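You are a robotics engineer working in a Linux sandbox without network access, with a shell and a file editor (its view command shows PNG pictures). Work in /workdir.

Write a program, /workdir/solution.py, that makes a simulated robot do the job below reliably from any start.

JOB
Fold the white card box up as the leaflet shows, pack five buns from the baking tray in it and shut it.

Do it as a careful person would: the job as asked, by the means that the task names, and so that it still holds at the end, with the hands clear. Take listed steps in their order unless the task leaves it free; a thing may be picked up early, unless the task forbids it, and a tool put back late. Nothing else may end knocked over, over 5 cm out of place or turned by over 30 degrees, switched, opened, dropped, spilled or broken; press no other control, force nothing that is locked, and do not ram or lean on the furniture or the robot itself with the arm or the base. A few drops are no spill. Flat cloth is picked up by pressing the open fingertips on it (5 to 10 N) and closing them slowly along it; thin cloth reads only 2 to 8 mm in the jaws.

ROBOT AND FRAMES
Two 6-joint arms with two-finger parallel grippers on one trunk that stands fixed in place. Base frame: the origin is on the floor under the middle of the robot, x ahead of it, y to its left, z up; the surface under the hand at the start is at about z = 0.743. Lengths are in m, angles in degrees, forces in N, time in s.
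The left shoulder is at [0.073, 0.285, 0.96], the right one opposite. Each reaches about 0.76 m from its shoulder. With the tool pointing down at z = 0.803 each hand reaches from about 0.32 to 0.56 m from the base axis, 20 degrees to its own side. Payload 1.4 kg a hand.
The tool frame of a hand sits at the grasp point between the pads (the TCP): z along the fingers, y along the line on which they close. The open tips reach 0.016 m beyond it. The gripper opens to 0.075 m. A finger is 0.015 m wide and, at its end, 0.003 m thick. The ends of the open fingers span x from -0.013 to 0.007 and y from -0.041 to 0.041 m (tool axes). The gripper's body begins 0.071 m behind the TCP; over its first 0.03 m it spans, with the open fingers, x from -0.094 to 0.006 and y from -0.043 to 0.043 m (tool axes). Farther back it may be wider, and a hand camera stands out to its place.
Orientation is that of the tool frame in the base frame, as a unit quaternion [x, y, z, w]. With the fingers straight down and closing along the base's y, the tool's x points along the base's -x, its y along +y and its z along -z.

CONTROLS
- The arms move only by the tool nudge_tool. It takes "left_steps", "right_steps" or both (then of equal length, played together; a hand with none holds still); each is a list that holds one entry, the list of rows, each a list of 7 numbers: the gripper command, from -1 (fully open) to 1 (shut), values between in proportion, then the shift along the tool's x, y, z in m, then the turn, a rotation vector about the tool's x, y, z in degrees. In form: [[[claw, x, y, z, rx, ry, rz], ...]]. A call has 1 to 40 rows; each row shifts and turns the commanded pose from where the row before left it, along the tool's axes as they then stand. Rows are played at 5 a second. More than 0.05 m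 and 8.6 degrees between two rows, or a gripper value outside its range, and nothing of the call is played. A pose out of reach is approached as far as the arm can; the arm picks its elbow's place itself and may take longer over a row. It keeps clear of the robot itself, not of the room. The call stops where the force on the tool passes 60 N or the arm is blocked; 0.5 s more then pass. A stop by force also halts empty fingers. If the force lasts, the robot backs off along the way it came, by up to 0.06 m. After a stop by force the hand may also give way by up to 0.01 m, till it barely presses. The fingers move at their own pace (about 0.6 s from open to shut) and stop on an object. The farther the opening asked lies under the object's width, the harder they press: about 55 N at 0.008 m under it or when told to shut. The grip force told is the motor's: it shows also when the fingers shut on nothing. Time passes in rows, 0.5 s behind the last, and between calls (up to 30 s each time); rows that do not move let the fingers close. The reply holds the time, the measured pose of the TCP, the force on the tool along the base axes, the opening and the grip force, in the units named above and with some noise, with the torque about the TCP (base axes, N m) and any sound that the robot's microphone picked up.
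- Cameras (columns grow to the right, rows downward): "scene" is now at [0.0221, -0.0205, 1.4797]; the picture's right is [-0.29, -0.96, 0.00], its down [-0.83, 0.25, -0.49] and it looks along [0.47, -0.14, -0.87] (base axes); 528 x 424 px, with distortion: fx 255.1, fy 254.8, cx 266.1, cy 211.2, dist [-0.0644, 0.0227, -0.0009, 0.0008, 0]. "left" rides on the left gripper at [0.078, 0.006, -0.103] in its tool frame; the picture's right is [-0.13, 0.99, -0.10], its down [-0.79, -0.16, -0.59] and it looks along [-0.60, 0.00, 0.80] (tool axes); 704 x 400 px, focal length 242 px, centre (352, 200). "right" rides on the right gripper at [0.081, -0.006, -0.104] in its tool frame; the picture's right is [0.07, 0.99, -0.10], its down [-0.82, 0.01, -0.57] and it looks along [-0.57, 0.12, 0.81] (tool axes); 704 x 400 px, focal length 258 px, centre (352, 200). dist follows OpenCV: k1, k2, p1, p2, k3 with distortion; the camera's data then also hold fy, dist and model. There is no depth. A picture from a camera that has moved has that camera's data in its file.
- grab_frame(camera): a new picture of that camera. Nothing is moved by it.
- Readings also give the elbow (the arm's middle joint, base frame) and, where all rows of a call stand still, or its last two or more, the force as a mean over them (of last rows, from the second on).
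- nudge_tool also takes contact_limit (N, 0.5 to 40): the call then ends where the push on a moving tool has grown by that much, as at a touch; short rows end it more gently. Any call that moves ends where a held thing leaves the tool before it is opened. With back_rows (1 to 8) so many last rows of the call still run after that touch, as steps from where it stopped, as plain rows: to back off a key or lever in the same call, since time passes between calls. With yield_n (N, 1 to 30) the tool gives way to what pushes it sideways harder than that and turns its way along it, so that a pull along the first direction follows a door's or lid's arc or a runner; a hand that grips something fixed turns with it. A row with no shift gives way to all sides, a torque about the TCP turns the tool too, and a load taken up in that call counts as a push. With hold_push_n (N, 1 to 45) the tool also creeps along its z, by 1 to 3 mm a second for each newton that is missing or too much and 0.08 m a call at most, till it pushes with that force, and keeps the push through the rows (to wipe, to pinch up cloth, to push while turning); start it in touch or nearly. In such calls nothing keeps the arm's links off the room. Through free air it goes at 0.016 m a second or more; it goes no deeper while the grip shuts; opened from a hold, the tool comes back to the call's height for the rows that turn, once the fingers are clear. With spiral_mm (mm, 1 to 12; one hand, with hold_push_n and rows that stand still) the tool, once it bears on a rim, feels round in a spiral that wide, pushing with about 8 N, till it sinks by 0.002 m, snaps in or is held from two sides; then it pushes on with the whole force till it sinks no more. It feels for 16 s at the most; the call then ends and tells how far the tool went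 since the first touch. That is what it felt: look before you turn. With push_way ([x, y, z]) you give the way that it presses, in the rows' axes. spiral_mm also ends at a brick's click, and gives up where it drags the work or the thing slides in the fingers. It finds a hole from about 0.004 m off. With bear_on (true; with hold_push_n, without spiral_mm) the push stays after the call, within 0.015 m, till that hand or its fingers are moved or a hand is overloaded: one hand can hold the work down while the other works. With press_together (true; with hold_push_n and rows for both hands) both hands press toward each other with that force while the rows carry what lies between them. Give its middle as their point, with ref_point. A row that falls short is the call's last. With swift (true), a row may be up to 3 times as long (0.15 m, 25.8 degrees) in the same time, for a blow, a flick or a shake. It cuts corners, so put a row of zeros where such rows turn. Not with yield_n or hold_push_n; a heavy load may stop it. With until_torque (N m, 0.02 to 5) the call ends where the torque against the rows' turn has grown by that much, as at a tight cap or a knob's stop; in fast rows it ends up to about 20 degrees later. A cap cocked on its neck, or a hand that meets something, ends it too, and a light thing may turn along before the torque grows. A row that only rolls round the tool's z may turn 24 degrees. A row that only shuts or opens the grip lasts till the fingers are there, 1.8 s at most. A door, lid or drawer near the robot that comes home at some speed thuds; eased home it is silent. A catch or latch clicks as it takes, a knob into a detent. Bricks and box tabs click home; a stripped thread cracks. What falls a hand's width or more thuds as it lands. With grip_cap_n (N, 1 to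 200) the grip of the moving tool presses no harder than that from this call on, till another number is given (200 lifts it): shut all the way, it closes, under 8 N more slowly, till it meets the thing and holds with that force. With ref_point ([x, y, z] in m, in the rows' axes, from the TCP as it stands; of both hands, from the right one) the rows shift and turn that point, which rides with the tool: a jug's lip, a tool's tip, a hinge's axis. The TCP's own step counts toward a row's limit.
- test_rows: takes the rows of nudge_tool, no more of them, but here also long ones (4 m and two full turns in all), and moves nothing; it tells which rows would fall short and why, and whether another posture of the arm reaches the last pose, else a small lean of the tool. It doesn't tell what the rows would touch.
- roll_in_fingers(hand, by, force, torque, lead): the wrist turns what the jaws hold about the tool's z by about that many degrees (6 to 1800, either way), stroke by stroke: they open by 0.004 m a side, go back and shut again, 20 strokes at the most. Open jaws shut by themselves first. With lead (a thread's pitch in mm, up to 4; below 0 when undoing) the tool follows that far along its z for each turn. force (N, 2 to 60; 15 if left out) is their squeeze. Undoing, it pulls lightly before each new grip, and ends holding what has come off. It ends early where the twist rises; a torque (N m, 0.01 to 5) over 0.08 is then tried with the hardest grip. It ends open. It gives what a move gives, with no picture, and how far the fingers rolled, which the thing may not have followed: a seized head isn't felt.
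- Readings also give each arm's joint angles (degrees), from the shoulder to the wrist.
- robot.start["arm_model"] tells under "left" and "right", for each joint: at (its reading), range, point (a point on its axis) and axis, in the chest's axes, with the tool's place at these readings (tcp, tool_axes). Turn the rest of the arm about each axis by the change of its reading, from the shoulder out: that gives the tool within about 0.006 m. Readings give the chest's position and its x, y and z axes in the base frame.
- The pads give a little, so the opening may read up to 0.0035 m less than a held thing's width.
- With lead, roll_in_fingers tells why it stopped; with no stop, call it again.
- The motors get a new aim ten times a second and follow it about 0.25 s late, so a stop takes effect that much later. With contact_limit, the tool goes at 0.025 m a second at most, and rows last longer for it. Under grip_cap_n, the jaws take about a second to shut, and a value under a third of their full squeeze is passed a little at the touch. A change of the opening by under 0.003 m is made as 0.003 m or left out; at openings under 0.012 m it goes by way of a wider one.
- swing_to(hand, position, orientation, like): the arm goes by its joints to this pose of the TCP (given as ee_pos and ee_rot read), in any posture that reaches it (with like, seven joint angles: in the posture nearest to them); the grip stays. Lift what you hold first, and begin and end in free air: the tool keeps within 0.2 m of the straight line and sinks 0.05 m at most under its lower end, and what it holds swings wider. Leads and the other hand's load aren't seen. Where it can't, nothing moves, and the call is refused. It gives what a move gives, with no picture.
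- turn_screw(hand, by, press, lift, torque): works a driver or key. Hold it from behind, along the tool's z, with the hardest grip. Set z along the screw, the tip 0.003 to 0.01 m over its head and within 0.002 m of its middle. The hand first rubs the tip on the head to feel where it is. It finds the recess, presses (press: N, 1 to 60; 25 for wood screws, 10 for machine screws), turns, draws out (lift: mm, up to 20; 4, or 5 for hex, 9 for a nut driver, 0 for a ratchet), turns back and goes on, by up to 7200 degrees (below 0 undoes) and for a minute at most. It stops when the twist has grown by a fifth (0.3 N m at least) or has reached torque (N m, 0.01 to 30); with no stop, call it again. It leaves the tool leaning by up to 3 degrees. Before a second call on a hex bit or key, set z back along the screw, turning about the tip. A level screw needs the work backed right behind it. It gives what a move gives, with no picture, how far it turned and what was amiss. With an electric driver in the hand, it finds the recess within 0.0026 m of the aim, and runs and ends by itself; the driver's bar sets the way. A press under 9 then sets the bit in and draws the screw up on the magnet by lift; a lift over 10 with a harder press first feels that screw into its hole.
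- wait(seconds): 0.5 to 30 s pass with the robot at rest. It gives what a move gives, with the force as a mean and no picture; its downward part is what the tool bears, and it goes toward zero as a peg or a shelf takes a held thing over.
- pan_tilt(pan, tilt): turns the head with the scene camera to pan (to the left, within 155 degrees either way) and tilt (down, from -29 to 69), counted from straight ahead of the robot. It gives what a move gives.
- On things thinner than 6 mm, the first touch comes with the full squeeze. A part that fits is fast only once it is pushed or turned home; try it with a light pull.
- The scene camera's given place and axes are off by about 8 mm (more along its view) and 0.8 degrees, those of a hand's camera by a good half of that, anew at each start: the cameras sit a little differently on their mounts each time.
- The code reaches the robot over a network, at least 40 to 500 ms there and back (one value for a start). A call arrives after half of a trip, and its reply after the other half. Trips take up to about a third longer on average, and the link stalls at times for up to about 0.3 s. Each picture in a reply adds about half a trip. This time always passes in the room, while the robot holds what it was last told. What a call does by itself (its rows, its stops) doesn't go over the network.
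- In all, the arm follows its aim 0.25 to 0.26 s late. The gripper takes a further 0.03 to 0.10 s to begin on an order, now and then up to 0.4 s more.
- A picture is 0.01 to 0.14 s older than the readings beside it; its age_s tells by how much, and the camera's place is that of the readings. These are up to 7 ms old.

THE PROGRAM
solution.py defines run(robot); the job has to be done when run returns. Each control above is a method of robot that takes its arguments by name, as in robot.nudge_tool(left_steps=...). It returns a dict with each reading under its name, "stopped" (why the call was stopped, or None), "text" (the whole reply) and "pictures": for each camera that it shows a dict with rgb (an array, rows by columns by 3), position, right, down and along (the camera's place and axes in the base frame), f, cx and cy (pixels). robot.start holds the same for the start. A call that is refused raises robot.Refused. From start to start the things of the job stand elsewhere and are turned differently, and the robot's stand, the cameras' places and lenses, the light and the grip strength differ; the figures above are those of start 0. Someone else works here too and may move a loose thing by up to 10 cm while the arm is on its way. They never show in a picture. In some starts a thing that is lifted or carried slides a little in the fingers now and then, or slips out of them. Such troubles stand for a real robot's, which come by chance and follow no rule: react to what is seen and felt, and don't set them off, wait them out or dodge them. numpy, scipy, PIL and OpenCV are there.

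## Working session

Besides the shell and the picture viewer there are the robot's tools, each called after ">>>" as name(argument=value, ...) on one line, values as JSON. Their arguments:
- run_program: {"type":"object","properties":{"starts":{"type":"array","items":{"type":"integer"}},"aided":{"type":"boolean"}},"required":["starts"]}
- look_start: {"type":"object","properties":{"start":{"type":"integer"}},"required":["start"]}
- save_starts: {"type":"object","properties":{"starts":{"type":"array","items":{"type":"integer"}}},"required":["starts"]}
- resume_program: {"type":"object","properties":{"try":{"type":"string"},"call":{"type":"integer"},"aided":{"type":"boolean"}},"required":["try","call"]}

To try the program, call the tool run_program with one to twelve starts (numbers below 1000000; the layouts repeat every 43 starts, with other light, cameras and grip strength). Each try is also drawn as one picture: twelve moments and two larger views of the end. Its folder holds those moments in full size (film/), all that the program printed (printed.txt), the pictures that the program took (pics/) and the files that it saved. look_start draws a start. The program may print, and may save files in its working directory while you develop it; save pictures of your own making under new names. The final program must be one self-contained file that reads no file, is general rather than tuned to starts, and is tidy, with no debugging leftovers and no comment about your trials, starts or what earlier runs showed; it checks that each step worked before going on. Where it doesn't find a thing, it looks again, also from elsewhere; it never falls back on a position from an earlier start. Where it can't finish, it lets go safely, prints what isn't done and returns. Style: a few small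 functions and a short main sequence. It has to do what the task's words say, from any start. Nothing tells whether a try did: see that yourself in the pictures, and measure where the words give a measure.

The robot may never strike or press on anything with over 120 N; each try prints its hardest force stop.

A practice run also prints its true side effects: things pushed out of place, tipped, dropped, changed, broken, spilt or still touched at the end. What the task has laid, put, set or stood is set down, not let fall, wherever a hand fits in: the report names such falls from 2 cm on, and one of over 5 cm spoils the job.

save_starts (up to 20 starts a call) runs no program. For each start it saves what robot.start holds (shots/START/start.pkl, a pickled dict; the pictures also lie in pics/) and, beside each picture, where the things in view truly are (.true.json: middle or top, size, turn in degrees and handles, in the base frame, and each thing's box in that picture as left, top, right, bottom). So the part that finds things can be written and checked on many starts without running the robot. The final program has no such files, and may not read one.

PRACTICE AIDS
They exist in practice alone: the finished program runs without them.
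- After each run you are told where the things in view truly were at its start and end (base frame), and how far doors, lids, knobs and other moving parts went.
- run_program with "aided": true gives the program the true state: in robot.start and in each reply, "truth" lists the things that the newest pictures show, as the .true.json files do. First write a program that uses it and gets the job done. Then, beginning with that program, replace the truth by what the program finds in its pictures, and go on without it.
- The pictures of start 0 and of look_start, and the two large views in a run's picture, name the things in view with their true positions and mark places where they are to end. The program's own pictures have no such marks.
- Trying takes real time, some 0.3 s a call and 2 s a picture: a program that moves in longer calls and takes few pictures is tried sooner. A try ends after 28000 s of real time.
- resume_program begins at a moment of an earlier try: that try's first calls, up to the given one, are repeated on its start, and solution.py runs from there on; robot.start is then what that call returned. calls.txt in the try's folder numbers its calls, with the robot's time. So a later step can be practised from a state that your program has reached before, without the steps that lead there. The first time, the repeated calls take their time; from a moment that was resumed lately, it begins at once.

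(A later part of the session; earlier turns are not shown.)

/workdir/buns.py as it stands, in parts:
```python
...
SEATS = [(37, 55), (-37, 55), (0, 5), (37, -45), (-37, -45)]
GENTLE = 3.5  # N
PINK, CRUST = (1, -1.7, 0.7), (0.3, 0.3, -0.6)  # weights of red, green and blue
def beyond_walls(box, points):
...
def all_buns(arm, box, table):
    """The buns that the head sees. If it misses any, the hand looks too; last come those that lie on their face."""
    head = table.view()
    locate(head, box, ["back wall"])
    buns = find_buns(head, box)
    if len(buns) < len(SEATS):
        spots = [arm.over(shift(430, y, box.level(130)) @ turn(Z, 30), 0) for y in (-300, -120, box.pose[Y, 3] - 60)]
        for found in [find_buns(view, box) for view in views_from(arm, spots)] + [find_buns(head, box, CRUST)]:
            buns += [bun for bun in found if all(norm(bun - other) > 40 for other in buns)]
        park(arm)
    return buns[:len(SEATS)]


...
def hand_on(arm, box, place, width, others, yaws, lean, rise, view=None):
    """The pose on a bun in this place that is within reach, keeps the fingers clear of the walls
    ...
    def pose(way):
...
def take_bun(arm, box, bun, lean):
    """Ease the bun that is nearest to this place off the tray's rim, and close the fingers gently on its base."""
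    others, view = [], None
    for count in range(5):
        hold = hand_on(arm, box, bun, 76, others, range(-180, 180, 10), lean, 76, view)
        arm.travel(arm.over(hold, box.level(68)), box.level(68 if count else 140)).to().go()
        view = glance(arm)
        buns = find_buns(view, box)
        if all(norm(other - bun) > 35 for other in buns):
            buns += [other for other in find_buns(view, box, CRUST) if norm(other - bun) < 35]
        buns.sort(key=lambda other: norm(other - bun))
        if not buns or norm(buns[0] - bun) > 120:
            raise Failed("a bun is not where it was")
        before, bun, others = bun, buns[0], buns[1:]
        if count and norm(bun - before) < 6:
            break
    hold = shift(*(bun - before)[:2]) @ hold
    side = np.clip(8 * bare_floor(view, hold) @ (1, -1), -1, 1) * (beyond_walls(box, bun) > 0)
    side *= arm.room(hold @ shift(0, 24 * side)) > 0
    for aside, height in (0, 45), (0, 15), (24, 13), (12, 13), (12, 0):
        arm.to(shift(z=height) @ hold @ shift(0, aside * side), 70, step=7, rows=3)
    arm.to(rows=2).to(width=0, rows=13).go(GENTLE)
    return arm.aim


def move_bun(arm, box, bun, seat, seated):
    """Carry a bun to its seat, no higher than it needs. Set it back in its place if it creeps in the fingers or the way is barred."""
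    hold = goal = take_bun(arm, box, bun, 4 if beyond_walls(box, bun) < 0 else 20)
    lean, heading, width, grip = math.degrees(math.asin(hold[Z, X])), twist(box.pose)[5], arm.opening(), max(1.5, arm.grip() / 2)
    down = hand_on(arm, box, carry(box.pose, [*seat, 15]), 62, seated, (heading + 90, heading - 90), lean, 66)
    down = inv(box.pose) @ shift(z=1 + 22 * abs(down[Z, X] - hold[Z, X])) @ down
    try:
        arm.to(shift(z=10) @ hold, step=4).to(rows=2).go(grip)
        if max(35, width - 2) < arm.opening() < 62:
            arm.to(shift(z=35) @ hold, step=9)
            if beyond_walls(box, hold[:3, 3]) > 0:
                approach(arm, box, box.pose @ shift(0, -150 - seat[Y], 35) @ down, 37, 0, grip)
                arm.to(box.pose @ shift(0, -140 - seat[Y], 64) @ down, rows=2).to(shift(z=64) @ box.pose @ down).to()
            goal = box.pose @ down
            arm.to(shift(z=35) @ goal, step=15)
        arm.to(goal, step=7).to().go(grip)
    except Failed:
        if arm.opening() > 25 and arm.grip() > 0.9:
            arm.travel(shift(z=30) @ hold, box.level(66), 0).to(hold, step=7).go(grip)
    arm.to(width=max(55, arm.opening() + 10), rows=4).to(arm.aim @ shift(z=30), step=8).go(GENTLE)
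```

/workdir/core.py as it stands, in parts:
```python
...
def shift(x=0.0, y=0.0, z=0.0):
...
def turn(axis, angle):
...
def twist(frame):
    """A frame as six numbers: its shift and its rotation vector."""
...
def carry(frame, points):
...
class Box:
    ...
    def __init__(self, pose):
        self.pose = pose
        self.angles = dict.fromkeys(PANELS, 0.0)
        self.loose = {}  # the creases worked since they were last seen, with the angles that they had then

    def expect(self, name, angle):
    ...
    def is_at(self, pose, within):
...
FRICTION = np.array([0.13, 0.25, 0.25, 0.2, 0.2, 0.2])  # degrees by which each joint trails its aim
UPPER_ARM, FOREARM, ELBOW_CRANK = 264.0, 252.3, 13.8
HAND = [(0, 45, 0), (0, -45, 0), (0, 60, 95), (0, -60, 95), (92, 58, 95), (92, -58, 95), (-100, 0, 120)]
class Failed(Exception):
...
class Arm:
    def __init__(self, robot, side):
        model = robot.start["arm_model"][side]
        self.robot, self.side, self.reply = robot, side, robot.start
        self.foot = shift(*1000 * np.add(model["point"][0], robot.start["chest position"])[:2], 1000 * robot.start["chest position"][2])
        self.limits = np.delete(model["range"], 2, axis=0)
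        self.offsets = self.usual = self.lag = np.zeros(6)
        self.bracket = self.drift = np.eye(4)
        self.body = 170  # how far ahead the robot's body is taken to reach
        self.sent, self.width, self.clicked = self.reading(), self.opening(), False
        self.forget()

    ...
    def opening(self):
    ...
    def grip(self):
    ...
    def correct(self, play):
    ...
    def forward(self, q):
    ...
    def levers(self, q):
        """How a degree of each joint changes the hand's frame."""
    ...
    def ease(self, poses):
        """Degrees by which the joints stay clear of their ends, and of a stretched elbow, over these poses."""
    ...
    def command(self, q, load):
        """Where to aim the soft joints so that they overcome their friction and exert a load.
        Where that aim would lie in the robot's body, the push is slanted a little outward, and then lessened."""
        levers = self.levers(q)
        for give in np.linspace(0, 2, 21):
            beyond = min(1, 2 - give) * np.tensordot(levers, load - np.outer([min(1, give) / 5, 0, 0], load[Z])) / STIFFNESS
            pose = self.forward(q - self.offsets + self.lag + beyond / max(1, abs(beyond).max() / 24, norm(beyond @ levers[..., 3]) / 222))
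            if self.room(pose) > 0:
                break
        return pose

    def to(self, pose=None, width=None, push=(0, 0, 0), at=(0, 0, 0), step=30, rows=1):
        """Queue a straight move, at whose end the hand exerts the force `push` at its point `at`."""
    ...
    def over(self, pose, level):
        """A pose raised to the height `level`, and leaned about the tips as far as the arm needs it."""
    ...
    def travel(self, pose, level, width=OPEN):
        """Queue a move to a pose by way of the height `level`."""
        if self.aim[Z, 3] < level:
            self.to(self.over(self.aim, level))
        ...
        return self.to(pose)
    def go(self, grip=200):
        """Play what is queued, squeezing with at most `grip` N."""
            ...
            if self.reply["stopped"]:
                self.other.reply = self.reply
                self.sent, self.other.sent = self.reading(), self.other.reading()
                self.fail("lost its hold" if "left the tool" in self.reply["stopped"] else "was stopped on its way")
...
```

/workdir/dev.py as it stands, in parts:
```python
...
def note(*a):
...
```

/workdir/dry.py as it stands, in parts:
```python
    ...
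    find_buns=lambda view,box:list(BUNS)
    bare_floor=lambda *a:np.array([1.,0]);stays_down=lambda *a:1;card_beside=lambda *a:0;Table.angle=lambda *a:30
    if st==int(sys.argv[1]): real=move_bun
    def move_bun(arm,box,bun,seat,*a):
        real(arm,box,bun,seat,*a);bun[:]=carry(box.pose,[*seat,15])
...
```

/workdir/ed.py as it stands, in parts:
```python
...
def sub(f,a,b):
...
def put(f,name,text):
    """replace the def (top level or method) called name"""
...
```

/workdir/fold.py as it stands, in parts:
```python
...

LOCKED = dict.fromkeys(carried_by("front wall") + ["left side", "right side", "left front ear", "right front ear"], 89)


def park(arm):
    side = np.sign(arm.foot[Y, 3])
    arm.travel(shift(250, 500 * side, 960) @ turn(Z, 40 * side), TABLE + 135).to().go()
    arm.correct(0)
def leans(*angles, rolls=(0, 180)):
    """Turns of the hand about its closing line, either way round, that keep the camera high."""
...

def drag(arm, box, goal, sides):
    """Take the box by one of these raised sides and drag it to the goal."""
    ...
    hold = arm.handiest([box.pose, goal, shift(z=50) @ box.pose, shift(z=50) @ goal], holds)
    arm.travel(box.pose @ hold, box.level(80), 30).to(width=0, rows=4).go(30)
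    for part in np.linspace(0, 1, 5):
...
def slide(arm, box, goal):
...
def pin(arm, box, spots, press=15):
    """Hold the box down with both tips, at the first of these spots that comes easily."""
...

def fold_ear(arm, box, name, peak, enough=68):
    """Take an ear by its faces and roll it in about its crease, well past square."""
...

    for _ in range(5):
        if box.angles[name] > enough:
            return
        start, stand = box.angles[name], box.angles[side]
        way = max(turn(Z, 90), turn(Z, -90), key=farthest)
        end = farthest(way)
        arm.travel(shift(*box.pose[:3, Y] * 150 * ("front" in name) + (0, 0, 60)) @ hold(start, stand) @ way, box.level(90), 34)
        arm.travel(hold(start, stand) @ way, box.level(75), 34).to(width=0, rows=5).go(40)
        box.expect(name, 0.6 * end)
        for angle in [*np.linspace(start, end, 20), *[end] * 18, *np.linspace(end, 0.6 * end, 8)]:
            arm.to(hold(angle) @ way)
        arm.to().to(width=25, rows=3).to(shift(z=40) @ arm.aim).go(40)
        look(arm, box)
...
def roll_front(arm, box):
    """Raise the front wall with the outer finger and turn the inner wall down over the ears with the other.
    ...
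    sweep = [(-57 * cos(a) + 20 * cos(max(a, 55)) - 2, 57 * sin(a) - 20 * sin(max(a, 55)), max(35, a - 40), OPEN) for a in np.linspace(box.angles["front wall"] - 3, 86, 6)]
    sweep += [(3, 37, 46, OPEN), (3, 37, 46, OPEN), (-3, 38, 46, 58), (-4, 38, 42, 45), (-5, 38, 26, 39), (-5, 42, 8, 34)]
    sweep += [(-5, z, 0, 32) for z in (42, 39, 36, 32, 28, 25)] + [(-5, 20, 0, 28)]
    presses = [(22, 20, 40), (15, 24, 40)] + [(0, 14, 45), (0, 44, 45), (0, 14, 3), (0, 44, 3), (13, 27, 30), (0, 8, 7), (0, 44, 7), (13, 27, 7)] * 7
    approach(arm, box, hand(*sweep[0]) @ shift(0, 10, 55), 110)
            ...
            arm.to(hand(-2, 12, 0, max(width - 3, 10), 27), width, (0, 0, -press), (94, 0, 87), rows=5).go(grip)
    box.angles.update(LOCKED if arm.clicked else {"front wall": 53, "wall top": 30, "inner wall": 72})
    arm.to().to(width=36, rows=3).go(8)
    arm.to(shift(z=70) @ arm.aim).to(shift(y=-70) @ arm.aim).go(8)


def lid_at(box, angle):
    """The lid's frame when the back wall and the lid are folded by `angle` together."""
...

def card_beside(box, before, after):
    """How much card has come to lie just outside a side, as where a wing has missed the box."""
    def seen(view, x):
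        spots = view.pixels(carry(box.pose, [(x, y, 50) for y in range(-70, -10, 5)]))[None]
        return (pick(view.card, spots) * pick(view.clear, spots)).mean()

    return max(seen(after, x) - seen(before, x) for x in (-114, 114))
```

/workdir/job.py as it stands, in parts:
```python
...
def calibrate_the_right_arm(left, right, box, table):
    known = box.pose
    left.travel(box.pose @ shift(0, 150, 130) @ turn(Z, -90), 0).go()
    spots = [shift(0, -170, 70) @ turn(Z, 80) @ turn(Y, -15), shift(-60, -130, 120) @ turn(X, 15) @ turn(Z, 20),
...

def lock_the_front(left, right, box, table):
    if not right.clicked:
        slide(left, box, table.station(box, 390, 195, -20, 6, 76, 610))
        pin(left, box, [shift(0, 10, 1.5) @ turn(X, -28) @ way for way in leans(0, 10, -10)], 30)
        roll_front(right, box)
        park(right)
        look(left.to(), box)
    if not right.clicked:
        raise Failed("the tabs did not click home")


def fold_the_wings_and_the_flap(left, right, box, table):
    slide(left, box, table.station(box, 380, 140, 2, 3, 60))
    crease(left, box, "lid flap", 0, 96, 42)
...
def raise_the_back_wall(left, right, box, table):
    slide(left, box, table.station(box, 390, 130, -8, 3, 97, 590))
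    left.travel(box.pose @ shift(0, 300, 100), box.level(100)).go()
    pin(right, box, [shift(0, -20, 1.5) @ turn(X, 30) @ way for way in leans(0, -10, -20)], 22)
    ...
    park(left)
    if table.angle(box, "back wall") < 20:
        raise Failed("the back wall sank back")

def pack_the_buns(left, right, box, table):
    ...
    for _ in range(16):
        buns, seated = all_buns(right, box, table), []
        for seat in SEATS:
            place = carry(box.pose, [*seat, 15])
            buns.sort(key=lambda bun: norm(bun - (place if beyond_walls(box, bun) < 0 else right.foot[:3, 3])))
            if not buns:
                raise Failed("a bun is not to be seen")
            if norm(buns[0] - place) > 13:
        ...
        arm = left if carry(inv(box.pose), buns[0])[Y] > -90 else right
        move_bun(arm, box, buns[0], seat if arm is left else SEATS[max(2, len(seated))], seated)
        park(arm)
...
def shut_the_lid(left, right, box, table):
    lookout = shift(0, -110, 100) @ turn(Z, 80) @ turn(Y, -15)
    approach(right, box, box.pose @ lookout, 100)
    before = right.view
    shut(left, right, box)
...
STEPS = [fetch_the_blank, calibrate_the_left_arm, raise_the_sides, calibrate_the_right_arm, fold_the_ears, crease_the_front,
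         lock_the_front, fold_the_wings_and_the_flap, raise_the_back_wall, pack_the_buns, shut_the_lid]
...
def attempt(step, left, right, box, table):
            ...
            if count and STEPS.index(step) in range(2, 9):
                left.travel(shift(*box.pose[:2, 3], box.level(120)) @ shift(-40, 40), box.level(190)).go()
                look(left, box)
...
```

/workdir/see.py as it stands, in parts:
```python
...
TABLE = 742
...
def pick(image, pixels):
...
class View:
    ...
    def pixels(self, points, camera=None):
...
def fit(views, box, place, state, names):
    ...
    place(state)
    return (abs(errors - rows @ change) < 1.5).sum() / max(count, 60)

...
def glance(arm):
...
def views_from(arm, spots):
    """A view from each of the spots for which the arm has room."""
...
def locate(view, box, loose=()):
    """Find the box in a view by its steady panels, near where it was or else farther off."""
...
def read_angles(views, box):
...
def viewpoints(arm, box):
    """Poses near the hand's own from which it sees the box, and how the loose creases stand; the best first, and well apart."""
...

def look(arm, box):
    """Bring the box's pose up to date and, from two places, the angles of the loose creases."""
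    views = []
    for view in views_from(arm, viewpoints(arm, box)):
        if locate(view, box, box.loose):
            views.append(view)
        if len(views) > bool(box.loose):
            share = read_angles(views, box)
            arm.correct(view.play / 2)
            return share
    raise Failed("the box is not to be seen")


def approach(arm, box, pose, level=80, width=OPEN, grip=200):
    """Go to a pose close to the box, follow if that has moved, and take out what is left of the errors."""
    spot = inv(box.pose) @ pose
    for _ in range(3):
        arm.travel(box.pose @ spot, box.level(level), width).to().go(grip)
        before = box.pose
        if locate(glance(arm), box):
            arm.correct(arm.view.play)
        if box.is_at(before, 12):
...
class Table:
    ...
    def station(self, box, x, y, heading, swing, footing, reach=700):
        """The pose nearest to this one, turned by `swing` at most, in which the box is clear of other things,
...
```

```bash
cd /workdir && cat > p1.py <<'E'
from ed import *
# core
sub('core.py','UPPER_ARM, FOREARM,','STRAIN = np.array([24, 24, 8.9, 24, 24, 24, 222])  # how far the aim may lead each joint (degrees) and the tips (mm)\nUPPER_ARM, FOREARM,')
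sub('core.py',"        self.sent, self.width, self.clicked =","        self.daring = 1  # the part of STRAIN that the robot allows\n        self.sent, self.width, self.clicked =")
sub('core.py',"            pose = self.forward(q - self.offsets + self.lag + beyond / max(1, abs(beyond).max() / 24, norm(beyond @ levers[..., 3]) / 222))",
"            strain = np.r_[abs(beyond), norm(beyond @ levers[..., 3])] / STRAIN / self.daring\n            pose = self.forward(q - self.offsets + self.lag + beyond / max(1, *strain))")
sub('core.py',"                self.other.reply = self.reply\n","                self.daring = max(0.9, self.daring - 0.035 * (\"blocked\" in self.reply[\"stopped\"]))\n                self.other.reply = self.reply\n")
sub('core.py','''by way of the height `level`."""
''','''by way of the height `level`, or as high as the arm gets."""
        ends = self.aim, pose
        level = next((level - less for less in range(0, 120, 20) if self.ease([self.over(end, level - less) for end in ends]) > 0), level)
''')
# see
sub('see.py','max(count, 60)','max(count, 90)')
put('see.py','look','''
def look(arm, box):
    """Bring the box's pose up to date and, if possible from two places, the angles of the loose creases."""
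    fitting = (view for view in views_from(arm, viewpoints(arm, box)) if locate(view, box, box.loose))
    views = list(itertools.islice(fitting, 1 + bool(box.loose)))
    if not views:
        raise Failed("the box is not to be seen")
    share = read_angles(views, box)
    arm.correct(arm.view.play / 2)
    return share


def overlook(arm, box, level):
    arm.travel(shift(*box.pose[:3, 3]) @ shift(-40, 40, 120), box.level(level)).to().go()
    return glance(arm)


def card_at(view, box, points):
    spots = view.pixels(carry(box.pose, points))[None]
    return (pick(view.card, spots) * pick(view.clear, spots)).mean()
''')
# fold
sub('fold.py','"right front ear"], 89)\n','"right front ear"], 89)\nSPRUNG = {"front wall": 53, "wall top": 25, "inner wall": 75}\nOVER_LID = 240\n')
sub('fold.py','shift(250, 500 * side, 960) @ turn(Z, 40 * side), TABLE + 135)','shift(250, 500 * side, TABLE + OVER_LID) @ turn(Z, 40 * side), TABLE + OVER_LID)')
sub('fold.py','def drag(arm, box, goal, sides):','def drag(arm, box, goal, sides, level=80):')
sub('fold.py','arm.travel(box.pose @ hold, box.level(80), 30)','arm.travel(box.pose @ hold, box.level(level), 30)')
sub('fold.py','def fold_ear(arm, box, name, peak, enough=68):','def fold_ear(arm, box, name, peak):')
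sub('fold.py','''    for _ in range(5):
        if box.angles[name] > enough:
            return
        start, stand = box.angles[name], box.angles[side]
''','''    for shortfall in (13, 13, 16, 20, 24):
        if box.angles[name] > 0.6 * peak - shortfall:
            return
        start, stand = box.angles[name] - 4, box.angles[side]
''')
sub('fold.py','''        arm.travel(shift(*box.pose[:3, Y] * 150 * ("front" in name) + (0, 0, 60)) @ hold(start, stand) @ way, box.level(90), 34)
        arm.travel(hold(start, stand) @ way, box.level(75), 34).to(width=0, rows=5).go(40)
        box.expect(name, 0.6 * end)
        for angle in [*np.linspace(start, end, 20), *[end] * 18, *np.linspace(end, 0.6 * end, 8)]:
            arm.to(hold(angle) @ way)
''','''        arm.travel(arm.over(shift(*box.pose[:3, Y] * 150 * ("front" in name) + (0, 0, 60)) @ hold(start, stand) @ way, 0), box.level(90), 44)
        arm.travel(hold(start, stand) @ way, box.level(75), 44).to(width=0, rows=6).go(40)
        if arm.opening() > 1:
            box.expect(name, 0.6 * end)
            for angle in [*np.linspace(start, end, 20), *[end] * 18, *np.linspace(end, 0.6 * end, 8)]:
                arm.to(hold(angle) @ way)
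''')
sub('fold.py','(-5, 42, 8, 34)]','(-5, 42, 8, 35)]')
sub('fold.py','[(-5, z, 0, 32) for z in (42, 39, 36, 32, 28, 25)] + [(-5, 20, 0, 28)]','[(-5, z, 0, 31) for z in (42, 39, 36, 32, 28, 25)] + [(-5, 20, 0, 27)]')
sub('fold.py','(13, 27, 7)] * 7','(13, 27, 7)] * 5')
sub('fold.py','''    box.angles.update(LOCKED if arm.clicked else {"front wall": 53, "wall top": 30, "inner wall": 72})
    arm.to().to(width=36, rows=3).go(8)
    arm.to(shift(z=70) @ arm.aim)''','''    box.angles.update(LOCKED if arm.clicked else SPRUNG)
    with suppress(Failed):
        arm.to().go(8)
    arm.to(width=36, rows=3).to(shift(z=70) @ arm.aim)''')
put('fold.py','card_beside','''
def card_beside(box, before, after):
    """How much card has come to lie just outside a side, as where a wing has missed the box."""
    strips = [[(x, y, 50) for y in range(-70, -10, 5)] for x in (-114, 114)]
    return max(card_at(after, box, strip) - card_at(before, box, strip) for strip in strips)
''')
sub('fold.py','''def lid_at(''','''def has_sprung_back(arm, box):
    view = overlook(arm, box, 120)
    return not locate(view, box, ["front wall"]) or card_at(view, box, [(x, -122, 40) for x in range(-70, 71, 10)]) > 0.5


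def lid_at(''')
# buns
sub('buns.py','GENTLE = 3.5  # N','GENTLE, STEADY = 2.8, 1.2  # N: to close on a bun, and to hold it without squeezing anew')
sub('buns.py','box.level(68 if count else 140)','box.level(68 if count else OVER_LID)')
sub('buns.py','.to(width=0, rows=13)','.to(width=0, rows=10)')
sub('buns.py','''    head = table.view()
    locate(head, box, ["back wall"])
''','''    head = table.follow(box)
''')
put('buns.py','move_bun','''
def move_bun(arm, box, table, bun, seat, seated):
    """Carry a bun to its seat, no higher than it needs. Set it back in its place if it creeps in the fingers or the way is barred."""
    hold = goal = take_bun(arm, box, bun, 4 if beyond_walls(box, bun) < 0 else 20)
    lean, heading, width = math.degrees(math.asin(hold[Z, X])), twist(box.pose)[5], arm.opening()
    down = hand_on(arm, box, carry(box.pose, [*seat, 15]), 62, seated, (heading + 90, heading - 90), lean, 66)
    down = inv(box.pose) @ shift(z=1 + 22 * abs(down[Z, X] - hold[Z, X])) @ down
    try:
        arm.to(shift(z=10) @ hold, step=4).to(rows=2).go(STEADY)
        if max(33, width - 2) < arm.opening() < 62:
            table.follow(box)
            arm.to(shift(z=35) @ hold, step=9)
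            if beyond_walls(box, hold[:3, 3]) > 0:
                arm.travel(box.pose @ shift(0, -150 - seat[Y], 35) @ down, box.level(37), 0)
                arm.to(box.pose @ shift(0, -140 - seat[Y], 64) @ down, rows=2).to(shift(z=64) @ box.pose @ down).to()
            goal = box.pose @ down
            arm.to(shift(z=35) @ goal, step=15)
        arm.to(goal, step=7).to().go(STEADY)
    except Failed:
        if arm.opening() > 25 and arm.grip() > 0.9:
            arm.travel(shift(z=30) @ hold, box.level(66), 0).to(hold, step=7).go(STEADY)
    arm.to(width=max(55, arm.opening() + 10), rows=4).to(arm.aim @ shift(z=30), step=8).go(GENTLE)
''')
sub('buns.py','''            table.follow(box)
            arm.to(shift(z=35) @ hold, step=9)
            if beyond_walls(box, hold[:3, 3]) > 0:
''','''            arm.to(shift(z=35) @ hold, step=9)
            if beyond_walls(box, hold[:3, 3]) > 0:
                table.follow(box)
''')
put('see.py','angle','''
    def follow(self, box):
        view = self.view()
        locate(view, box, ["back wall"])
        return view
''')
# job
sub('job.py','shift(0, 150, 130) @ turn(Z, -90), 0)','shift(0, 150, 130) @ turn(Z, -65), 0)')
put('job.py','lock_the_front','''
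def lock_the_front(left, right, box, table):
    if not right.clicked:
        slide(left, box, table.station(box, 390, 195, -20, 6, 76, 610))
        pin(left, box, [shift(0, 10, 1.5) @ turn(X, -28) @ way for way in leans(0, 10, -10)], 30)
        roll_front(right, box)
        park(right)
        left.to().go(30)
    if not right.clicked and has_sprung_back(left, box):
        raise Failed("the tabs did not click home")
    box.angles.update(LOCKED)
    look(left, box)
''')
sub('job.py','''    if table.angle(box, "back wall") < 20:
''','''    read_angles([table.follow(box)], box)
    if box.angles["back wall"] < 20:
''')
sub('job.py','''    slide(left, box, table.station(box, 390, 130, -8, 3, 97, 590))
''','''    box.home = table.station(box, 390, 130, -8, 3, 97, 590)
    slide(left, box, box.home)
''')
sub('core.py','''        self.pose = pose
''','''        self.pose = self.home = pose
''')
sub('job.py','''        buns, seated = all_buns(right, box, table), []
''','''        buns, seated = all_buns(right, box, table), []
        if not box.is_at(box.home, 50):
            drag(left, box, box.home, ["left side", "right side"], OVER_LID)
            park(left)
            continue
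''')
sub('job.py','move_bun(arm, box, buns[0],','move_bun(arm, box, table, buns[0],')
sub('job.py','''    lookout = shift(0, -110, 100) @ turn(Z, 80) @ turn(Y, -15)
    approach(right, box, box.pose @ lookout, 100)
''','''    lookout = right.over(box.pose @ shift(0, -110, 100) @ turn(Z, 80) @ turn(Y, -15), 0)
    approach(right, box, lookout, 100)
''')
sub('job.py','approach(right, box, box.pose @ lookout, 100)','approach(right, box, lookout, 100)')
sub('job.py','left.travel(shift(*box.pose[:2, 3], box.level(120)) @ shift(-40, 40), box.level(190)).go()','overlook(left, box, OVER_LID)')
sub('dry.py','Table.angle=lambda *a:30','read_angles=lambda *a:30')
E
python3 p1.py && grep -h 'w [0-9]\.[0-9]/0' <(for d in runs/104*; do sed -n '/^## 3/,/^## 4/p' $d/notes.txt; done) | grep 's l ' | grep -o 'w [0-9.]*' | sort | uniq -c | tr '\n' ' '; timeout 500 python3 dry.py 0 2 9 35
```

```text
      1 w 0.0       3 w 1.9       7 w 2.0      12 w 2.1      11 w 2.2       9 w 2.3      15 w 2.4       1 w 2.5 Traceback (most recent call last):
  File "/workdir/dry.py", line 44, in <module>
    run(robot);print(st,round(robot.t),robot.n,end='; ')
    ~~~^^^^^^^
  File "<string>", line 1254, in run
  File "<string>", line 1239, in attempt
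  File "<string>", line 1192, in pack_the_buns
  File "/workdir/dry.py", line 43, in move_bun
    real(arm,box,bun,seat,*a);bun[:]=carry(box.pose,[*seat,15])
                                     ~~~~~^^^^^^^^^^^^^^^^^^^^^
  File "<string>", line 56, in carry
ValueError: matmul: Input operand 1 has a mismatch in its core dimension 0, with gufunc signature (n?,k),(k,m?)->(n?,m?) (size 3 is different from 4)
```

```bash
cd /workdir && sed -i 's/def move_bun(arm,box,bun,seat,\*a):/def move_bun(arm,box,table,bun,seat,*a):/; s/real(arm,box,bun,seat/real(arm,box,table,bun,seat/' dry.py && cat > x12.py <<'E'

def lock_the_front(L, R, box, table, real=lock_the_front):
    real(L, R, box, table)
    note("    sprung?", has_sprung_back(L, box), card_at(L.view, box, [(x, -122, 40) for x in range(-70, 71, 10)]))


STEPS[6] = lock_the_front
E
timeout 570 python3 dry.py 0 2 9 35 28 14
```

```text
0 1027 396; 2 1015 394; 9 1016 393; 35 1015 393; 28 1021 394; 14 1011 395; 
```

```bash
cd /workdir && mkdir -p old/r106 && cp core.py see.py fold.py buns.py job.py dev.py old/r106/ && python3 mk.py x12.py
```

```text
(no output)
```

>>> run_program(starts=[93,97,99,101,102,103,105,107,108,109,110,111], aided=true)

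```text
start 93: the program ran to its end; ended at 1584 s after 1311 calls; force stops 0; side effects: none; picture: runs/106_start93/film.png
truly, at the start (base frame, m): white card box middle [0.414, 0.245, 0.733], turned -1.0 degrees; bun middle [0.472, -0.262, 0.748], turned 77.0 degrees; white card box inside top [0.414, 0.247, 0.734], turned -1.0 degrees; bun middle [0.467, -0.172, 0.748], turned -101.0 degrees; bun middle [0.406, -0.224, 0.748], turned 42.0 degrees; bun middle [0.528, -0.089, 0.748], turned -33.0 degrees; bun middle [0.431, -0.04, 0.748], turned 81.0 degrees; white card box left front ear middle [0.296, 0.124, 0.733], turned to -0.0 degrees (shut 90.0, open 0.0); white card box wall top middle [0.412, 0.096, 0.733], turned to -0.0 degrees (shut 90.0, open 0.0); white card box front wall middle [0.412, 0.124, 0.733], turned to -0.0 degrees (shut 90.0, open 0.0); white card box inner wall middle [0.412, 0.068, 0.733], turned to 0.0 degrees (shut 90.0, open 0.0); white card box left side middle [0.297, 0.246, 0.733], turned to 0.0 degrees (shut 90.0, open 0.0); baking tray middle [0.461, -0.153, 0.736], turned -12.0 degrees; white card box right front ear middle [0.528, 0.121, 0.733], turned to -0.0 degrees (shut 90.0, open 0.0); white card box right side middle [0.53, 0.244, 0.733], turned to 0.0 degrees (shut 90.0, open 0.0); white card box left back ear middle [0.299, 0.367, 0.733], turned to 0.0 degrees (shut 90.0, open 0.0)
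truly, at the end (base frame, m): white card box middle [0.399, 0.136, 0.733], turned -10.0 degrees; bun middle [0.445, 0.188, 0.747], turned 25.0 degrees; white card box inside top [0.399, 0.138, 0.734], turned -10.0 degrees; bun middle [0.372, 0.202, 0.747], turned 57.0 degrees; bun middle [0.432, 0.092, 0.747], turned 135.0 degrees; bun middle [0.358, 0.1, 0.747], turned 59.0 degrees; white card box left back ear middle [0.352, 0.239, 0.757], turned to 89.4 degrees (shut 90.0, open 0.0); white card box back wall middle [0.416, 0.232, 0.757], turned to 87.9 degrees (shut 90.0, open 0.0); white card box left lid wing middle [0.316, 0.154, 0.759], turned to 94.3 degrees (shut 90.0, open 0.0); white card box left side middle [0.309, 0.151, 0.757], turned to 89.6 degrees (shut 90.0, open 0.0); white card box right back ear middle [0.478, 0.217, 0.757], turned to 89.4 degrees (shut 90.0, open 0.0); white card box lid middle [0.4, 0.143, 0.778], turned to 94.2 degrees (shut 90.0, open 0.0)
truly, parts that move: white card box left front ear turns from 90 (shut) to 0 (open) degrees: -0 at the start, -13.7 to 141.3 on the way, 89.6 at the end; white card box wall top turns from 90 (shut) to 0 (open) degrees: -0 at the start, -0 to 81.3 on the way, 79.5 at the end; white card box front wall turns from 90 (shut) to 0 (open) degrees: -0 at the start, -2.2 to 91.2 on the way, 89.5 at the end; white card box inner wall turns from 90 (shut) to 0 (open) degrees: 0 at the start, 0 to 132.3 on the way, 99.5 at the end; white card box left side turns from 90 (shut) to 0 (open) degrees: 0 at the start, 0 to 141.1 on the way, 89.6 at the end; white card box right front ear turns from 90 (shut) to 0 (open) degrees: -0 at the start, -12.4 to 141.2 on the way, 89.6 at the end; white card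 box right side turns from 90 (shut) to 0 (open) degrees: 0 at the start, 0 to 140.5 on the way, 89.6 at the end; white card box left back ear turns from 90 (shut) to 0 (open) degrees: 0 at the start, -13.6 to 151.7 on the way, 89.4 at the end

start 97: the program ran to its end; ended at 1816 s after 1501 calls; force stops 0; side effects: none; picture: runs/106_start97/film.png
truly, at the start (base frame, m): white card box middle [0.469, 0.291, 0.748], turned 7.0 degrees; bun middle [0.496, -0.144, 0.764], turned -126.0 degrees; white card box inside top [0.469, 0.293, 0.75], turned 7.0 degrees; bun middle [0.448, -0.085, 0.764], turned -87.0 degrees; bun middle [0.596, -0.169, 0.764], turned 69.0 degrees; bun middle [0.398, -0.167, 0.764], turned 30.0 degrees; bun middle [0.571, -0.227, 0.764], turned 39.0 degrees; white card box left front ear middle [0.369, 0.155, 0.748], turned to -0.0 degrees (shut 90.0, open 0.0); white card box left side middle [0.353, 0.277, 0.748], turned to 0.0 degrees (shut 90.0, open 0.0); white card box front wall middle [0.484, 0.171, 0.748], turned to -0.0 degrees (shut 90.0, open 0.0); white card box wall top middle [0.487, 0.143, 0.748], turned to -0.0 degrees (shut 90.0, open 0.0); white card box inner wall middle [0.491, 0.116, 0.748], turned to 0.0 degrees (shut 90.0, open 0.0); white card box left back ear middle [0.339, 0.397, 0.748], turned to 0.0 degrees (shut 90.0, open 0.0); white card box back wall middle [0.454, 0.412, 0.748], turned to -0.0 degrees (shut 90.0, open 0.0); white card box right front ear middle [0.599, 0.184, 0.748], turned to -0.0 degrees (shut 90.0, open 0.0); white card box right side middle [0.584, 0.306, 0.748], turned to 0.0 degrees (shut 90.0, open 0.0)
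truly, at the end (base frame, m): white card box middle [0.428, 0.136, 0.748], turned -5.0 degrees; bun middle [0.475, 0.189, 0.763], turned 21.0 degrees; white card box inside top [0.428, 0.138, 0.75], turned -5.0 degrees; bun middle [0.402, 0.195, 0.763], turned -114.0 degrees; bun middle [0.431, 0.137, 0.763], turned -61.0 degrees; bun middle [0.393, 0.09, 0.763], turned 154.0 degrees; white card box left back ear middle [0.373, 0.236, 0.773], turned to 89.4 degrees (shut 90.0, open 0.0); white card box back wall middle [0.437, 0.234, 0.773], turned to 87.8 degrees (shut 90.0, open 0.0); white card box left lid wing middle [0.343, 0.149, 0.775], turned to 92.5 degrees (shut 90.0, open 0.0); white card box left side middle [0.337, 0.145, 0.773], turned to 89.6 degrees (shut 90.0, open 0.0); white card box right back ear middle [0.501, 0.223, 0.773], turned to 89.4 degrees (shut 90.0, open 0.0); white card box lid middle [0.429, 0.143, 0.794], turned to 94.2 degrees (shut 90.0, open 0.0)
truly, parts that move: white card box left front ear turns from 90 (shut) to 0 (open) degrees: -0 at the start, -27.9 to 141.6 on the way, 89.6 at the end; white card box left side turns from 90 (shut) to 0 (open) degrees: 0 at the start, 0 to 146.7 on the way, 89.6 at the end; white card box front wall turns from 90 (shut) to 0 (open) degrees: -0 at the start, -0.8 to 90.6 on the way, 89.4 at the end; white card box wall top turns from 90 (shut) to 0 (open) degrees: -0 at the start, -0.1 to 87.3 on the way, 85.5 at the end; white card box inner wall turns from 90 (shut) to 0 (open) degrees: 0 at the start, 0 to 134.5 on the way, 93.7 at the end; white card box left back ear turns from 90 (shut) to 0 (open) degrees: 0 at the start, -27.9 to 151.4 on the way, 89.4 at the end; white card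 box back wall turns from 90 (shut) to 0 (open) degrees: -0 at the start, -1.3 to 90.5 on the way, 87.8 at the end; white card box right front ear turns from 90 (shut) to 0 (open) degrees: -0 at the start, -17.9 to 140.9 on the way, 89.6 at the end
Trying to lock the front: the tabs did not click home.

start 99: the program ran to its end; ended at 1713 s after 1342 calls; force stops 0; side effects: none; picture: runs/106_start99/film.png
truly, at the start (base frame, m): white card box middle [0.37, 0.163, 0.739], turned -11.0 degrees; bun middle [0.341, -0.181, 0.756], turned 89.0 degrees; white card box inside top [0.37, 0.165, 0.741], turned -11.0 degrees; bun middle [0.499, -0.116, 0.756], turned -33.0 degrees; bun middle [0.341, -0.257, 0.756], turned -26.0 degrees; bun middle [0.419, -0.216, 0.756], turned -32.0 degrees; bun middle [0.504, -0.203, 0.756], turned 133.0 degrees; baking tray middle [0.42, -0.19, 0.743], turned 107.0 degrees; white card box left front ear middle [0.232, 0.065, 0.739], turned to -0.0 degrees (shut 90.0, open 0.0); white card box front wall middle [0.346, 0.044, 0.739], turned to -0.0 degrees (shut 90.0, open 0.0); white card box wall top middle [0.341, 0.017, 0.739], turned to -0.0 degrees (shut 90.0, open 0.0); white card box inner wall middle [0.336, -0.01, 0.739], turned to 0.0 degrees (shut 90.0, open 0.0); white card box left side middle [0.256, 0.185, 0.739], turned to 0.0 degrees (shut 90.0, open 0.0); white card box right front ear middle [0.46, 0.021, 0.739], turned to -0.0 degrees (shut 90.0, open 0.0); white card box right side middle [0.484, 0.141, 0.739], turned to 0.0 degrees (shut 90.0, open 0.0); white card box left back ear middle [0.279, 0.304, 0.739], turned to 0.0 degrees (shut 90.0, open 0.0)
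truly, at the end (base frame, m): white card box middle [0.395, 0.125, 0.739], turned -7.0 degrees; bun middle [0.437, 0.181, 0.754], turned 5.0 degrees; white card box inside top [0.395, 0.127, 0.741], turned -7.0 degrees; bun middle [0.367, 0.19, 0.754], turned 27.0 degrees; white card box left back ear middle [0.343, 0.226, 0.764], turned to 90.5 degrees (shut 90.0, open 0.0); white card box back wall middle [0.408, 0.222, 0.764], turned to 88.3 degrees (shut 90.0, open 0.0); white card box left lid wing middle [0.31, 0.14, 0.765], turned to 92.9 degrees (shut 90.0, open 0.0); white card box right back ear middle [0.471, 0.209, 0.764], turned to 90.6 degrees (shut 90.0, open 0.0); white card box left side middle [0.304, 0.137, 0.764], turned to 89.5 degrees (shut 90.0, open 0.0); baking tray middle [0.42, -0.19, 0.743], turned 107.0 degrees; white card box lid middle [0.396, 0.132, 0.785], turned to 93.8 degrees (shut 90.0, open 0.0)
truly, parts that move: white card box left front ear turns from 90 (shut) to 0 (open) degrees: -0 at the start, -14.4 to 142.5 on the way, 89.6 at the end; white card box front wall turns from 90 (shut) to 0 (open) degrees: -0 at the start, -2 to 90.6 on the way, 89.5 at the end; white card box wall top turns from 90 (shut) to 0 (open) degrees: -0 at the start, -0.1 to 81.9 on the way, 79.9 at the end; white card box inner wall turns from 90 (shut) to 0 (open) degrees: 0 at the start, 0 to 146.1 on the way, 99.1 at the end; white card box left side turns from 90 (shut) to 0 (open) degrees: 0 at the start, 0 to 141.5 on the way, 89.5 at the end; white card box right front ear turns from 90 (shut) to 0 (open) degrees: -0 at the start, -14.4 to 141.1 on the way, 89.6 at the end; white card box right side turns from 90 (shut) to 0 (open) degrees: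 0 at the start, 0 to 141.4 on the way, 89.5 at the end; white card box left back ear turns from 90 (shut) to 0 (open) degrees: 0 at the start, -14.4 to 151.2 on the way, 90.5 at the end

start 101: the program ran to its end; ended at 1575 s after 1299 calls; force stops 0; side effects: none; picture: runs/106_start101/film.png
truly, at the start (base frame, m): white card box middle [0.338, 0.195, 0.743], turned 2.0 degrees; bun middle [0.478, -0.184, 0.758], turned 86.0 degrees; white card box inside top [0.338, 0.197, 0.745], turned 2.0 degrees; bun middle [0.458, -0.096, 0.758], turned -69.0 degrees; bun middle [0.32, -0.247, 0.758], turned 6.0 degrees; bun middle [0.366, -0.184, 0.758], turned -72.0 degrees; bun middle [0.303, -0.16, 0.758], turned 94.0 degrees; white card box front wall middle [0.343, 0.074, 0.743], turned to -0.0 degrees (shut 90.0, open 0.0); white card box wall top middle [0.345, 0.046, 0.743], turned to -0.0 degrees (shut 90.0, open 0.0); white card box inner wall middle [0.346, 0.019, 0.743], turned to 0.0 degrees (shut 90.0, open 0.0); white card box left front ear middle [0.228, 0.068, 0.743], turned to -0.0 degrees (shut 90.0, open 0.0); baking tray middle [0.383, -0.169, 0.747], turned -68.0 degrees; white card box left side middle [0.222, 0.19, 0.743], turned to 0.0 degrees (shut 90.0, open 0.0); white card box right front ear middle [0.459, 0.078, 0.743], turned to -0.0 degrees (shut 90.0, open 0.0); white card box right side middle [0.454, 0.2, 0.743], turned to 0.0 degrees (shut 90.0, open 0.0); white card box back wall middle [0.333, 0.317, 0.743], turned to -0.0 degrees (shut 90.0, open 0.0)
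truly, at the end (base frame, m): white card box middle [0.391, 0.13, 0.743], turned -9.0 degrees; bun middle [0.441, 0.184, 0.757], turned -111.0 degrees; white card box inside top [0.392, 0.132, 0.745], turned -9.0 degrees; bun middle [0.366, 0.195, 0.757], turned 121.0 degrees; bun middle [0.421, 0.087, 0.757], turned 168.0 degrees; bun middle [0.353, 0.097, 0.757], turned -19.0 degrees; white card box left back ear middle [0.342, 0.232, 0.768], turned to 89.4 degrees (shut 90.0, open 0.0); white card box back wall middle [0.406, 0.227, 0.768], turned to 87.9 degrees (shut 90.0, open 0.0); white card box left lid wing middle [0.306, 0.147, 0.77], turned to 90.9 degrees (shut 90.0, open 0.0); white card box right back ear middle [0.469, 0.213, 0.768], turned to 89.4 degrees (shut 90.0, open 0.0); white card box lid middle [0.392, 0.137, 0.789], turned to 94.2 degrees (shut 90.0, open 0.0); baking tray middle [0.383, -0.169, 0.747], turned -68.0 degrees
truly, parts that move: white card box front wall turns from 90 (shut) to 0 (open) degrees: -0 at the start, -2.3 to 90.6 on the way, 89.4 at the end; white card box wall top turns from 90 (shut) to 0 (open) degrees: -0 at the start, -0.1 to 87.9 on the way, 86.3 at the end; white card box inner wall turns from 90 (shut) to 0 (open) degrees: 0 at the start, 0 to 147.7 on the way, 92.8 at the end; white card box left front ear turns from 90 (shut) to 0 (open) degrees: -0 at the start, -22.9 to 141.2 on the way, 89.6 at the end; white card box left side turns from 90 (shut) to 0 (open) degrees: 0 at the start, 0 to 144.5 on the way, 89.6 at the end; white card box right front ear turns from 90 (shut) to 0 (open) degrees: -0 at the start, -16.1 to 140.9 on the way, 89.6 at the end; white card box right side turns from 90 (shut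) to 0 (open) degrees: 0 at the start, 0 to 142 on the way, 89.6 at the end; white card box back wall turns from 90 (shut) to 0 (open) degrees: -0 at the start, -1.2 to 90.5 on the way, 87.9 at the end

start 102: the program ran to its end; ended at 1859 s after 1341 calls; force stops 0; side effects: none; picture: runs/106_start102/film.png
truly, at the start (base frame, m): white card box middle [0.357, 0.246, 0.732], turned -9.0 degrees; bun middle [0.483, -0.047, 0.747], turned -86.0 degrees; white card box inside top [0.357, 0.247, 0.734], turned -9.0 degrees; bun middle [0.468, -0.113, 0.747], turned 72.0 degrees; bun middle [0.302, -0.051, 0.747], turned 132.0 degrees; bun middle [0.303, -0.148, 0.747], turned -103.0 degrees; bun middle [0.384, -0.111, 0.747], turned 89.0 degrees; baking tray middle [0.386, -0.093, 0.736], turned -86.0 degrees; white card box front wall middle [0.337, 0.126, 0.732], turned to -0.0 degrees (shut 90.0, open 0.0); white card box wall top middle [0.333, 0.098, 0.732], turned to -0.0 degrees (shut 90.0, open 0.0); white card box inner wall middle [0.329, 0.071, 0.732], turned to 0.0 degrees (shut 90.0, open 0.0); white card box left front ear middle [0.223, 0.144, 0.732], turned to -0.0 degrees (shut 90.0, open 0.0); white card box left side middle [0.242, 0.264, 0.732], turned to 0.0 degrees (shut 90.0, open 0.0); white card box right front ear middle [0.452, 0.106, 0.732], turned to -0.0 degrees (shut 90.0, open 0.0); white card box right side middle [0.472, 0.227, 0.732], turned to 0.0 degrees (shut 90.0, open 0.0); white card box back wall middle [0.377, 0.365, 0.732], turned to -0.0 degrees (shut 90.0, open 0.0)
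truly, at the end (base frame, m): white card box middle [0.389, 0.137, 0.732], turned -10.0 degrees; bun middle [0.442, 0.195, 0.746], turned 122.0 degrees; white card box inside top [0.389, 0.138, 0.734], turned -10.0 degrees; bun middle [0.368, 0.206, 0.746], turned 47.0 degrees; bun middle [0.424, 0.094, 0.746], turned 113.0 degrees; bun middle [0.354, 0.101, 0.746], turned -23.0 degrees; white card box left back ear middle [0.343, 0.24, 0.757], turned to 89.8 degrees (shut 90.0, open 0.0); white card box back wall middle [0.406, 0.231, 0.757], turned to 90.3 degrees (shut 90.0, open 0.0); white card box left lid wing middle [0.305, 0.154, 0.758], turned to 93.1 degrees (shut 90.0, open 0.0); white card box left side middle [0.299, 0.153, 0.757], turned to 89.4 degrees (shut 90.0, open 0.0); white card box right back ear middle [0.469, 0.217, 0.757], turned to 89.8 degrees (shut 90.0, open 0.0); white card box lid middle [0.39, 0.141, 0.778], turned to 91.8 degrees (shut 90.0, open 0.0)
truly, parts that move: white card box front wall turns from 90 (shut) to 0 (open) degrees: -0 at the start, -2.1 to 90.6 on the way, 89.5 at the end; white card box wall top turns from 90 (shut) to 0 (open) degrees: -0 at the start, -0 to 80.8 on the way, 79.6 at the end; white card box inner wall turns from 90 (shut) to 0 (open) degrees: 0 at the start, 0 to 147 on the way, 99.4 at the end; white card box left front ear turns from 90 (shut) to 0 (open) degrees: -0 at the start, -22.8 to 141 on the way, 89.6 at the end; white card box left side turns from 90 (shut) to 0 (open) degrees: 0 at the start, 0 to 144.4 on the way, 89.4 at the end; white card box right front ear turns from 90 (shut) to 0 (open) degrees: -0 at the start, -14.5 to 141.6 on the way, 89.6 at the end; white card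 box right side turns from 90 (shut) to 0 (open) degrees: 0 at the start, 0 to 141.4 on the way, 89.4 at the end; white card box back wall turns from 90 (shut) to 0 (open) degrees: -0 at the start, -0.3 to 90.5 on the way, 90.3 at the end

start 103: the program ran to its end; ended at 1878 s after 1538 calls; force stops 1, the hardest at 60 N; side effects: none; picture: runs/106_start103/film.png
truly, at the start (base frame, m): white card box middle [0.428, 0.292, 0.749], turned -8.0 degrees; bun middle [0.508, -0.156, 0.764], turned -129.0 degrees; white card box inside top [0.428, 0.294, 0.751], turned -8.0 degrees; bun middle [0.437, -0.129, 0.764], turned -178.0 degrees; bun middle [0.335, -0.111, 0.764], turned 96.0 degrees; bun middle [0.431, -0.212, 0.764], turned 82.0 degrees; bun middle [0.388, -0.045, 0.764], turned -7.0 degrees; white card box left front ear middle [0.296, 0.187, 0.749], turned to -0.0 degrees (shut 90.0, open 0.0); white card box inner wall middle [0.403, 0.117, 0.749], turned to 0.0 degrees (shut 90.0, open 0.0); white card box wall top middle [0.407, 0.144, 0.749], turned to -0.0 degrees (shut 90.0, open 0.0); white card box front wall middle [0.411, 0.172, 0.749], turned to -0.0 degrees (shut 90.0, open 0.0); white card box left side middle [0.313, 0.308, 0.749], turned to 0.0 degrees (shut 90.0, open 0.0); white card box right front ear middle [0.526, 0.154, 0.749], turned to -0.0 degrees (shut 90.0, open 0.0); white card box right side middle [0.543, 0.275, 0.749], turned to 0.0 degrees (shut 90.0, open 0.0); white card box left back ear middle [0.33, 0.428, 0.749], turned to 0.0 degrees (shut 90.0, open 0.0); baking tray middle [0.415, -0.138, 0.753], turned 48.0 degrees
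truly, at the end (base frame, m): white card box middle [0.403, 0.127, 0.749], turned -13.0 degrees; bun middle [0.462, 0.18, 0.763], turned 25.0 degrees; white card box inside top [0.403, 0.129, 0.751], turned -13.0 degrees; bun middle [0.388, 0.193, 0.763], turned 12.0 degrees; bun middle [0.412, 0.136, 0.763], turned 38.0 degrees; bun middle [0.439, 0.077, 0.763], turned -119.0 degrees; bun middle [0.369, 0.094, 0.763], turned -90.0 degrees; white card box left back ear middle [0.361, 0.233, 0.774], turned to 89.4 degrees (shut 90.0, open 0.0); white card box back wall middle [0.424, 0.222, 0.774], turned to 87.9 degrees (shut 90.0, open 0.0); white card box left lid wing middle [0.319, 0.15, 0.776], turned to 91.3 degrees (shut 90.0, open 0.0); white card box left side middle [0.314, 0.147, 0.774], turned to 89.6 degrees (shut 90.0, open 0.0); white card box right back ear middle [0.486, 0.204, 0.774], turned to 89.4 degrees (shut 90.0, open 0.0); white card box lid middle [0.404, 0.134, 0.795], turned to 94.2 degrees (shut 90.0, open 0.0)
truly, parts that move: white card box left front ear turns from 90 (shut) to 0 (open) degrees: -0 at the start, -14.8 to 142.6 on the way, 89.6 at the end; white card box inner wall turns from 90 (shut) to 0 (open) degrees: 0 at the start, 0 to 128.3 on the way, 98.4 at the end; white card box wall top turns from 90 (shut) to 0 (open) degrees: -0 at the start, -0.2 to 84.6 on the way, 80.7 at the end; white card box front wall turns from 90 (shut) to 0 (open) degrees: -0 at the start, -2.2 to 90.6 on the way, 89.5 at the end; white card box left side turns from 90 (shut) to 0 (open) degrees: 0 at the start, 0 to 141.6 on the way, 89.6 at the end; white card box right front ear turns from 90 (shut) to 0 (open) degrees: -0 at the start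, -15.3 to 141.1 on the way, 89.6 at the end; white card box right side turns from 90 (shut) to 0 (open) degrees: 0 at the start, 0 to 141.9 on the way, 89.6 at the end; white card box left back ear turns from 90 (shut) to 0 (open) degrees: 0 at the start, -14.8 to 151 on the way, 89.4 at the end
Trying to lock the front: the tabs did not click home.

start 105: the program ran to its end; ended at 2439 s after 1713 calls; force stops 0; side effects: none; picture: runs/106_start105/film.png
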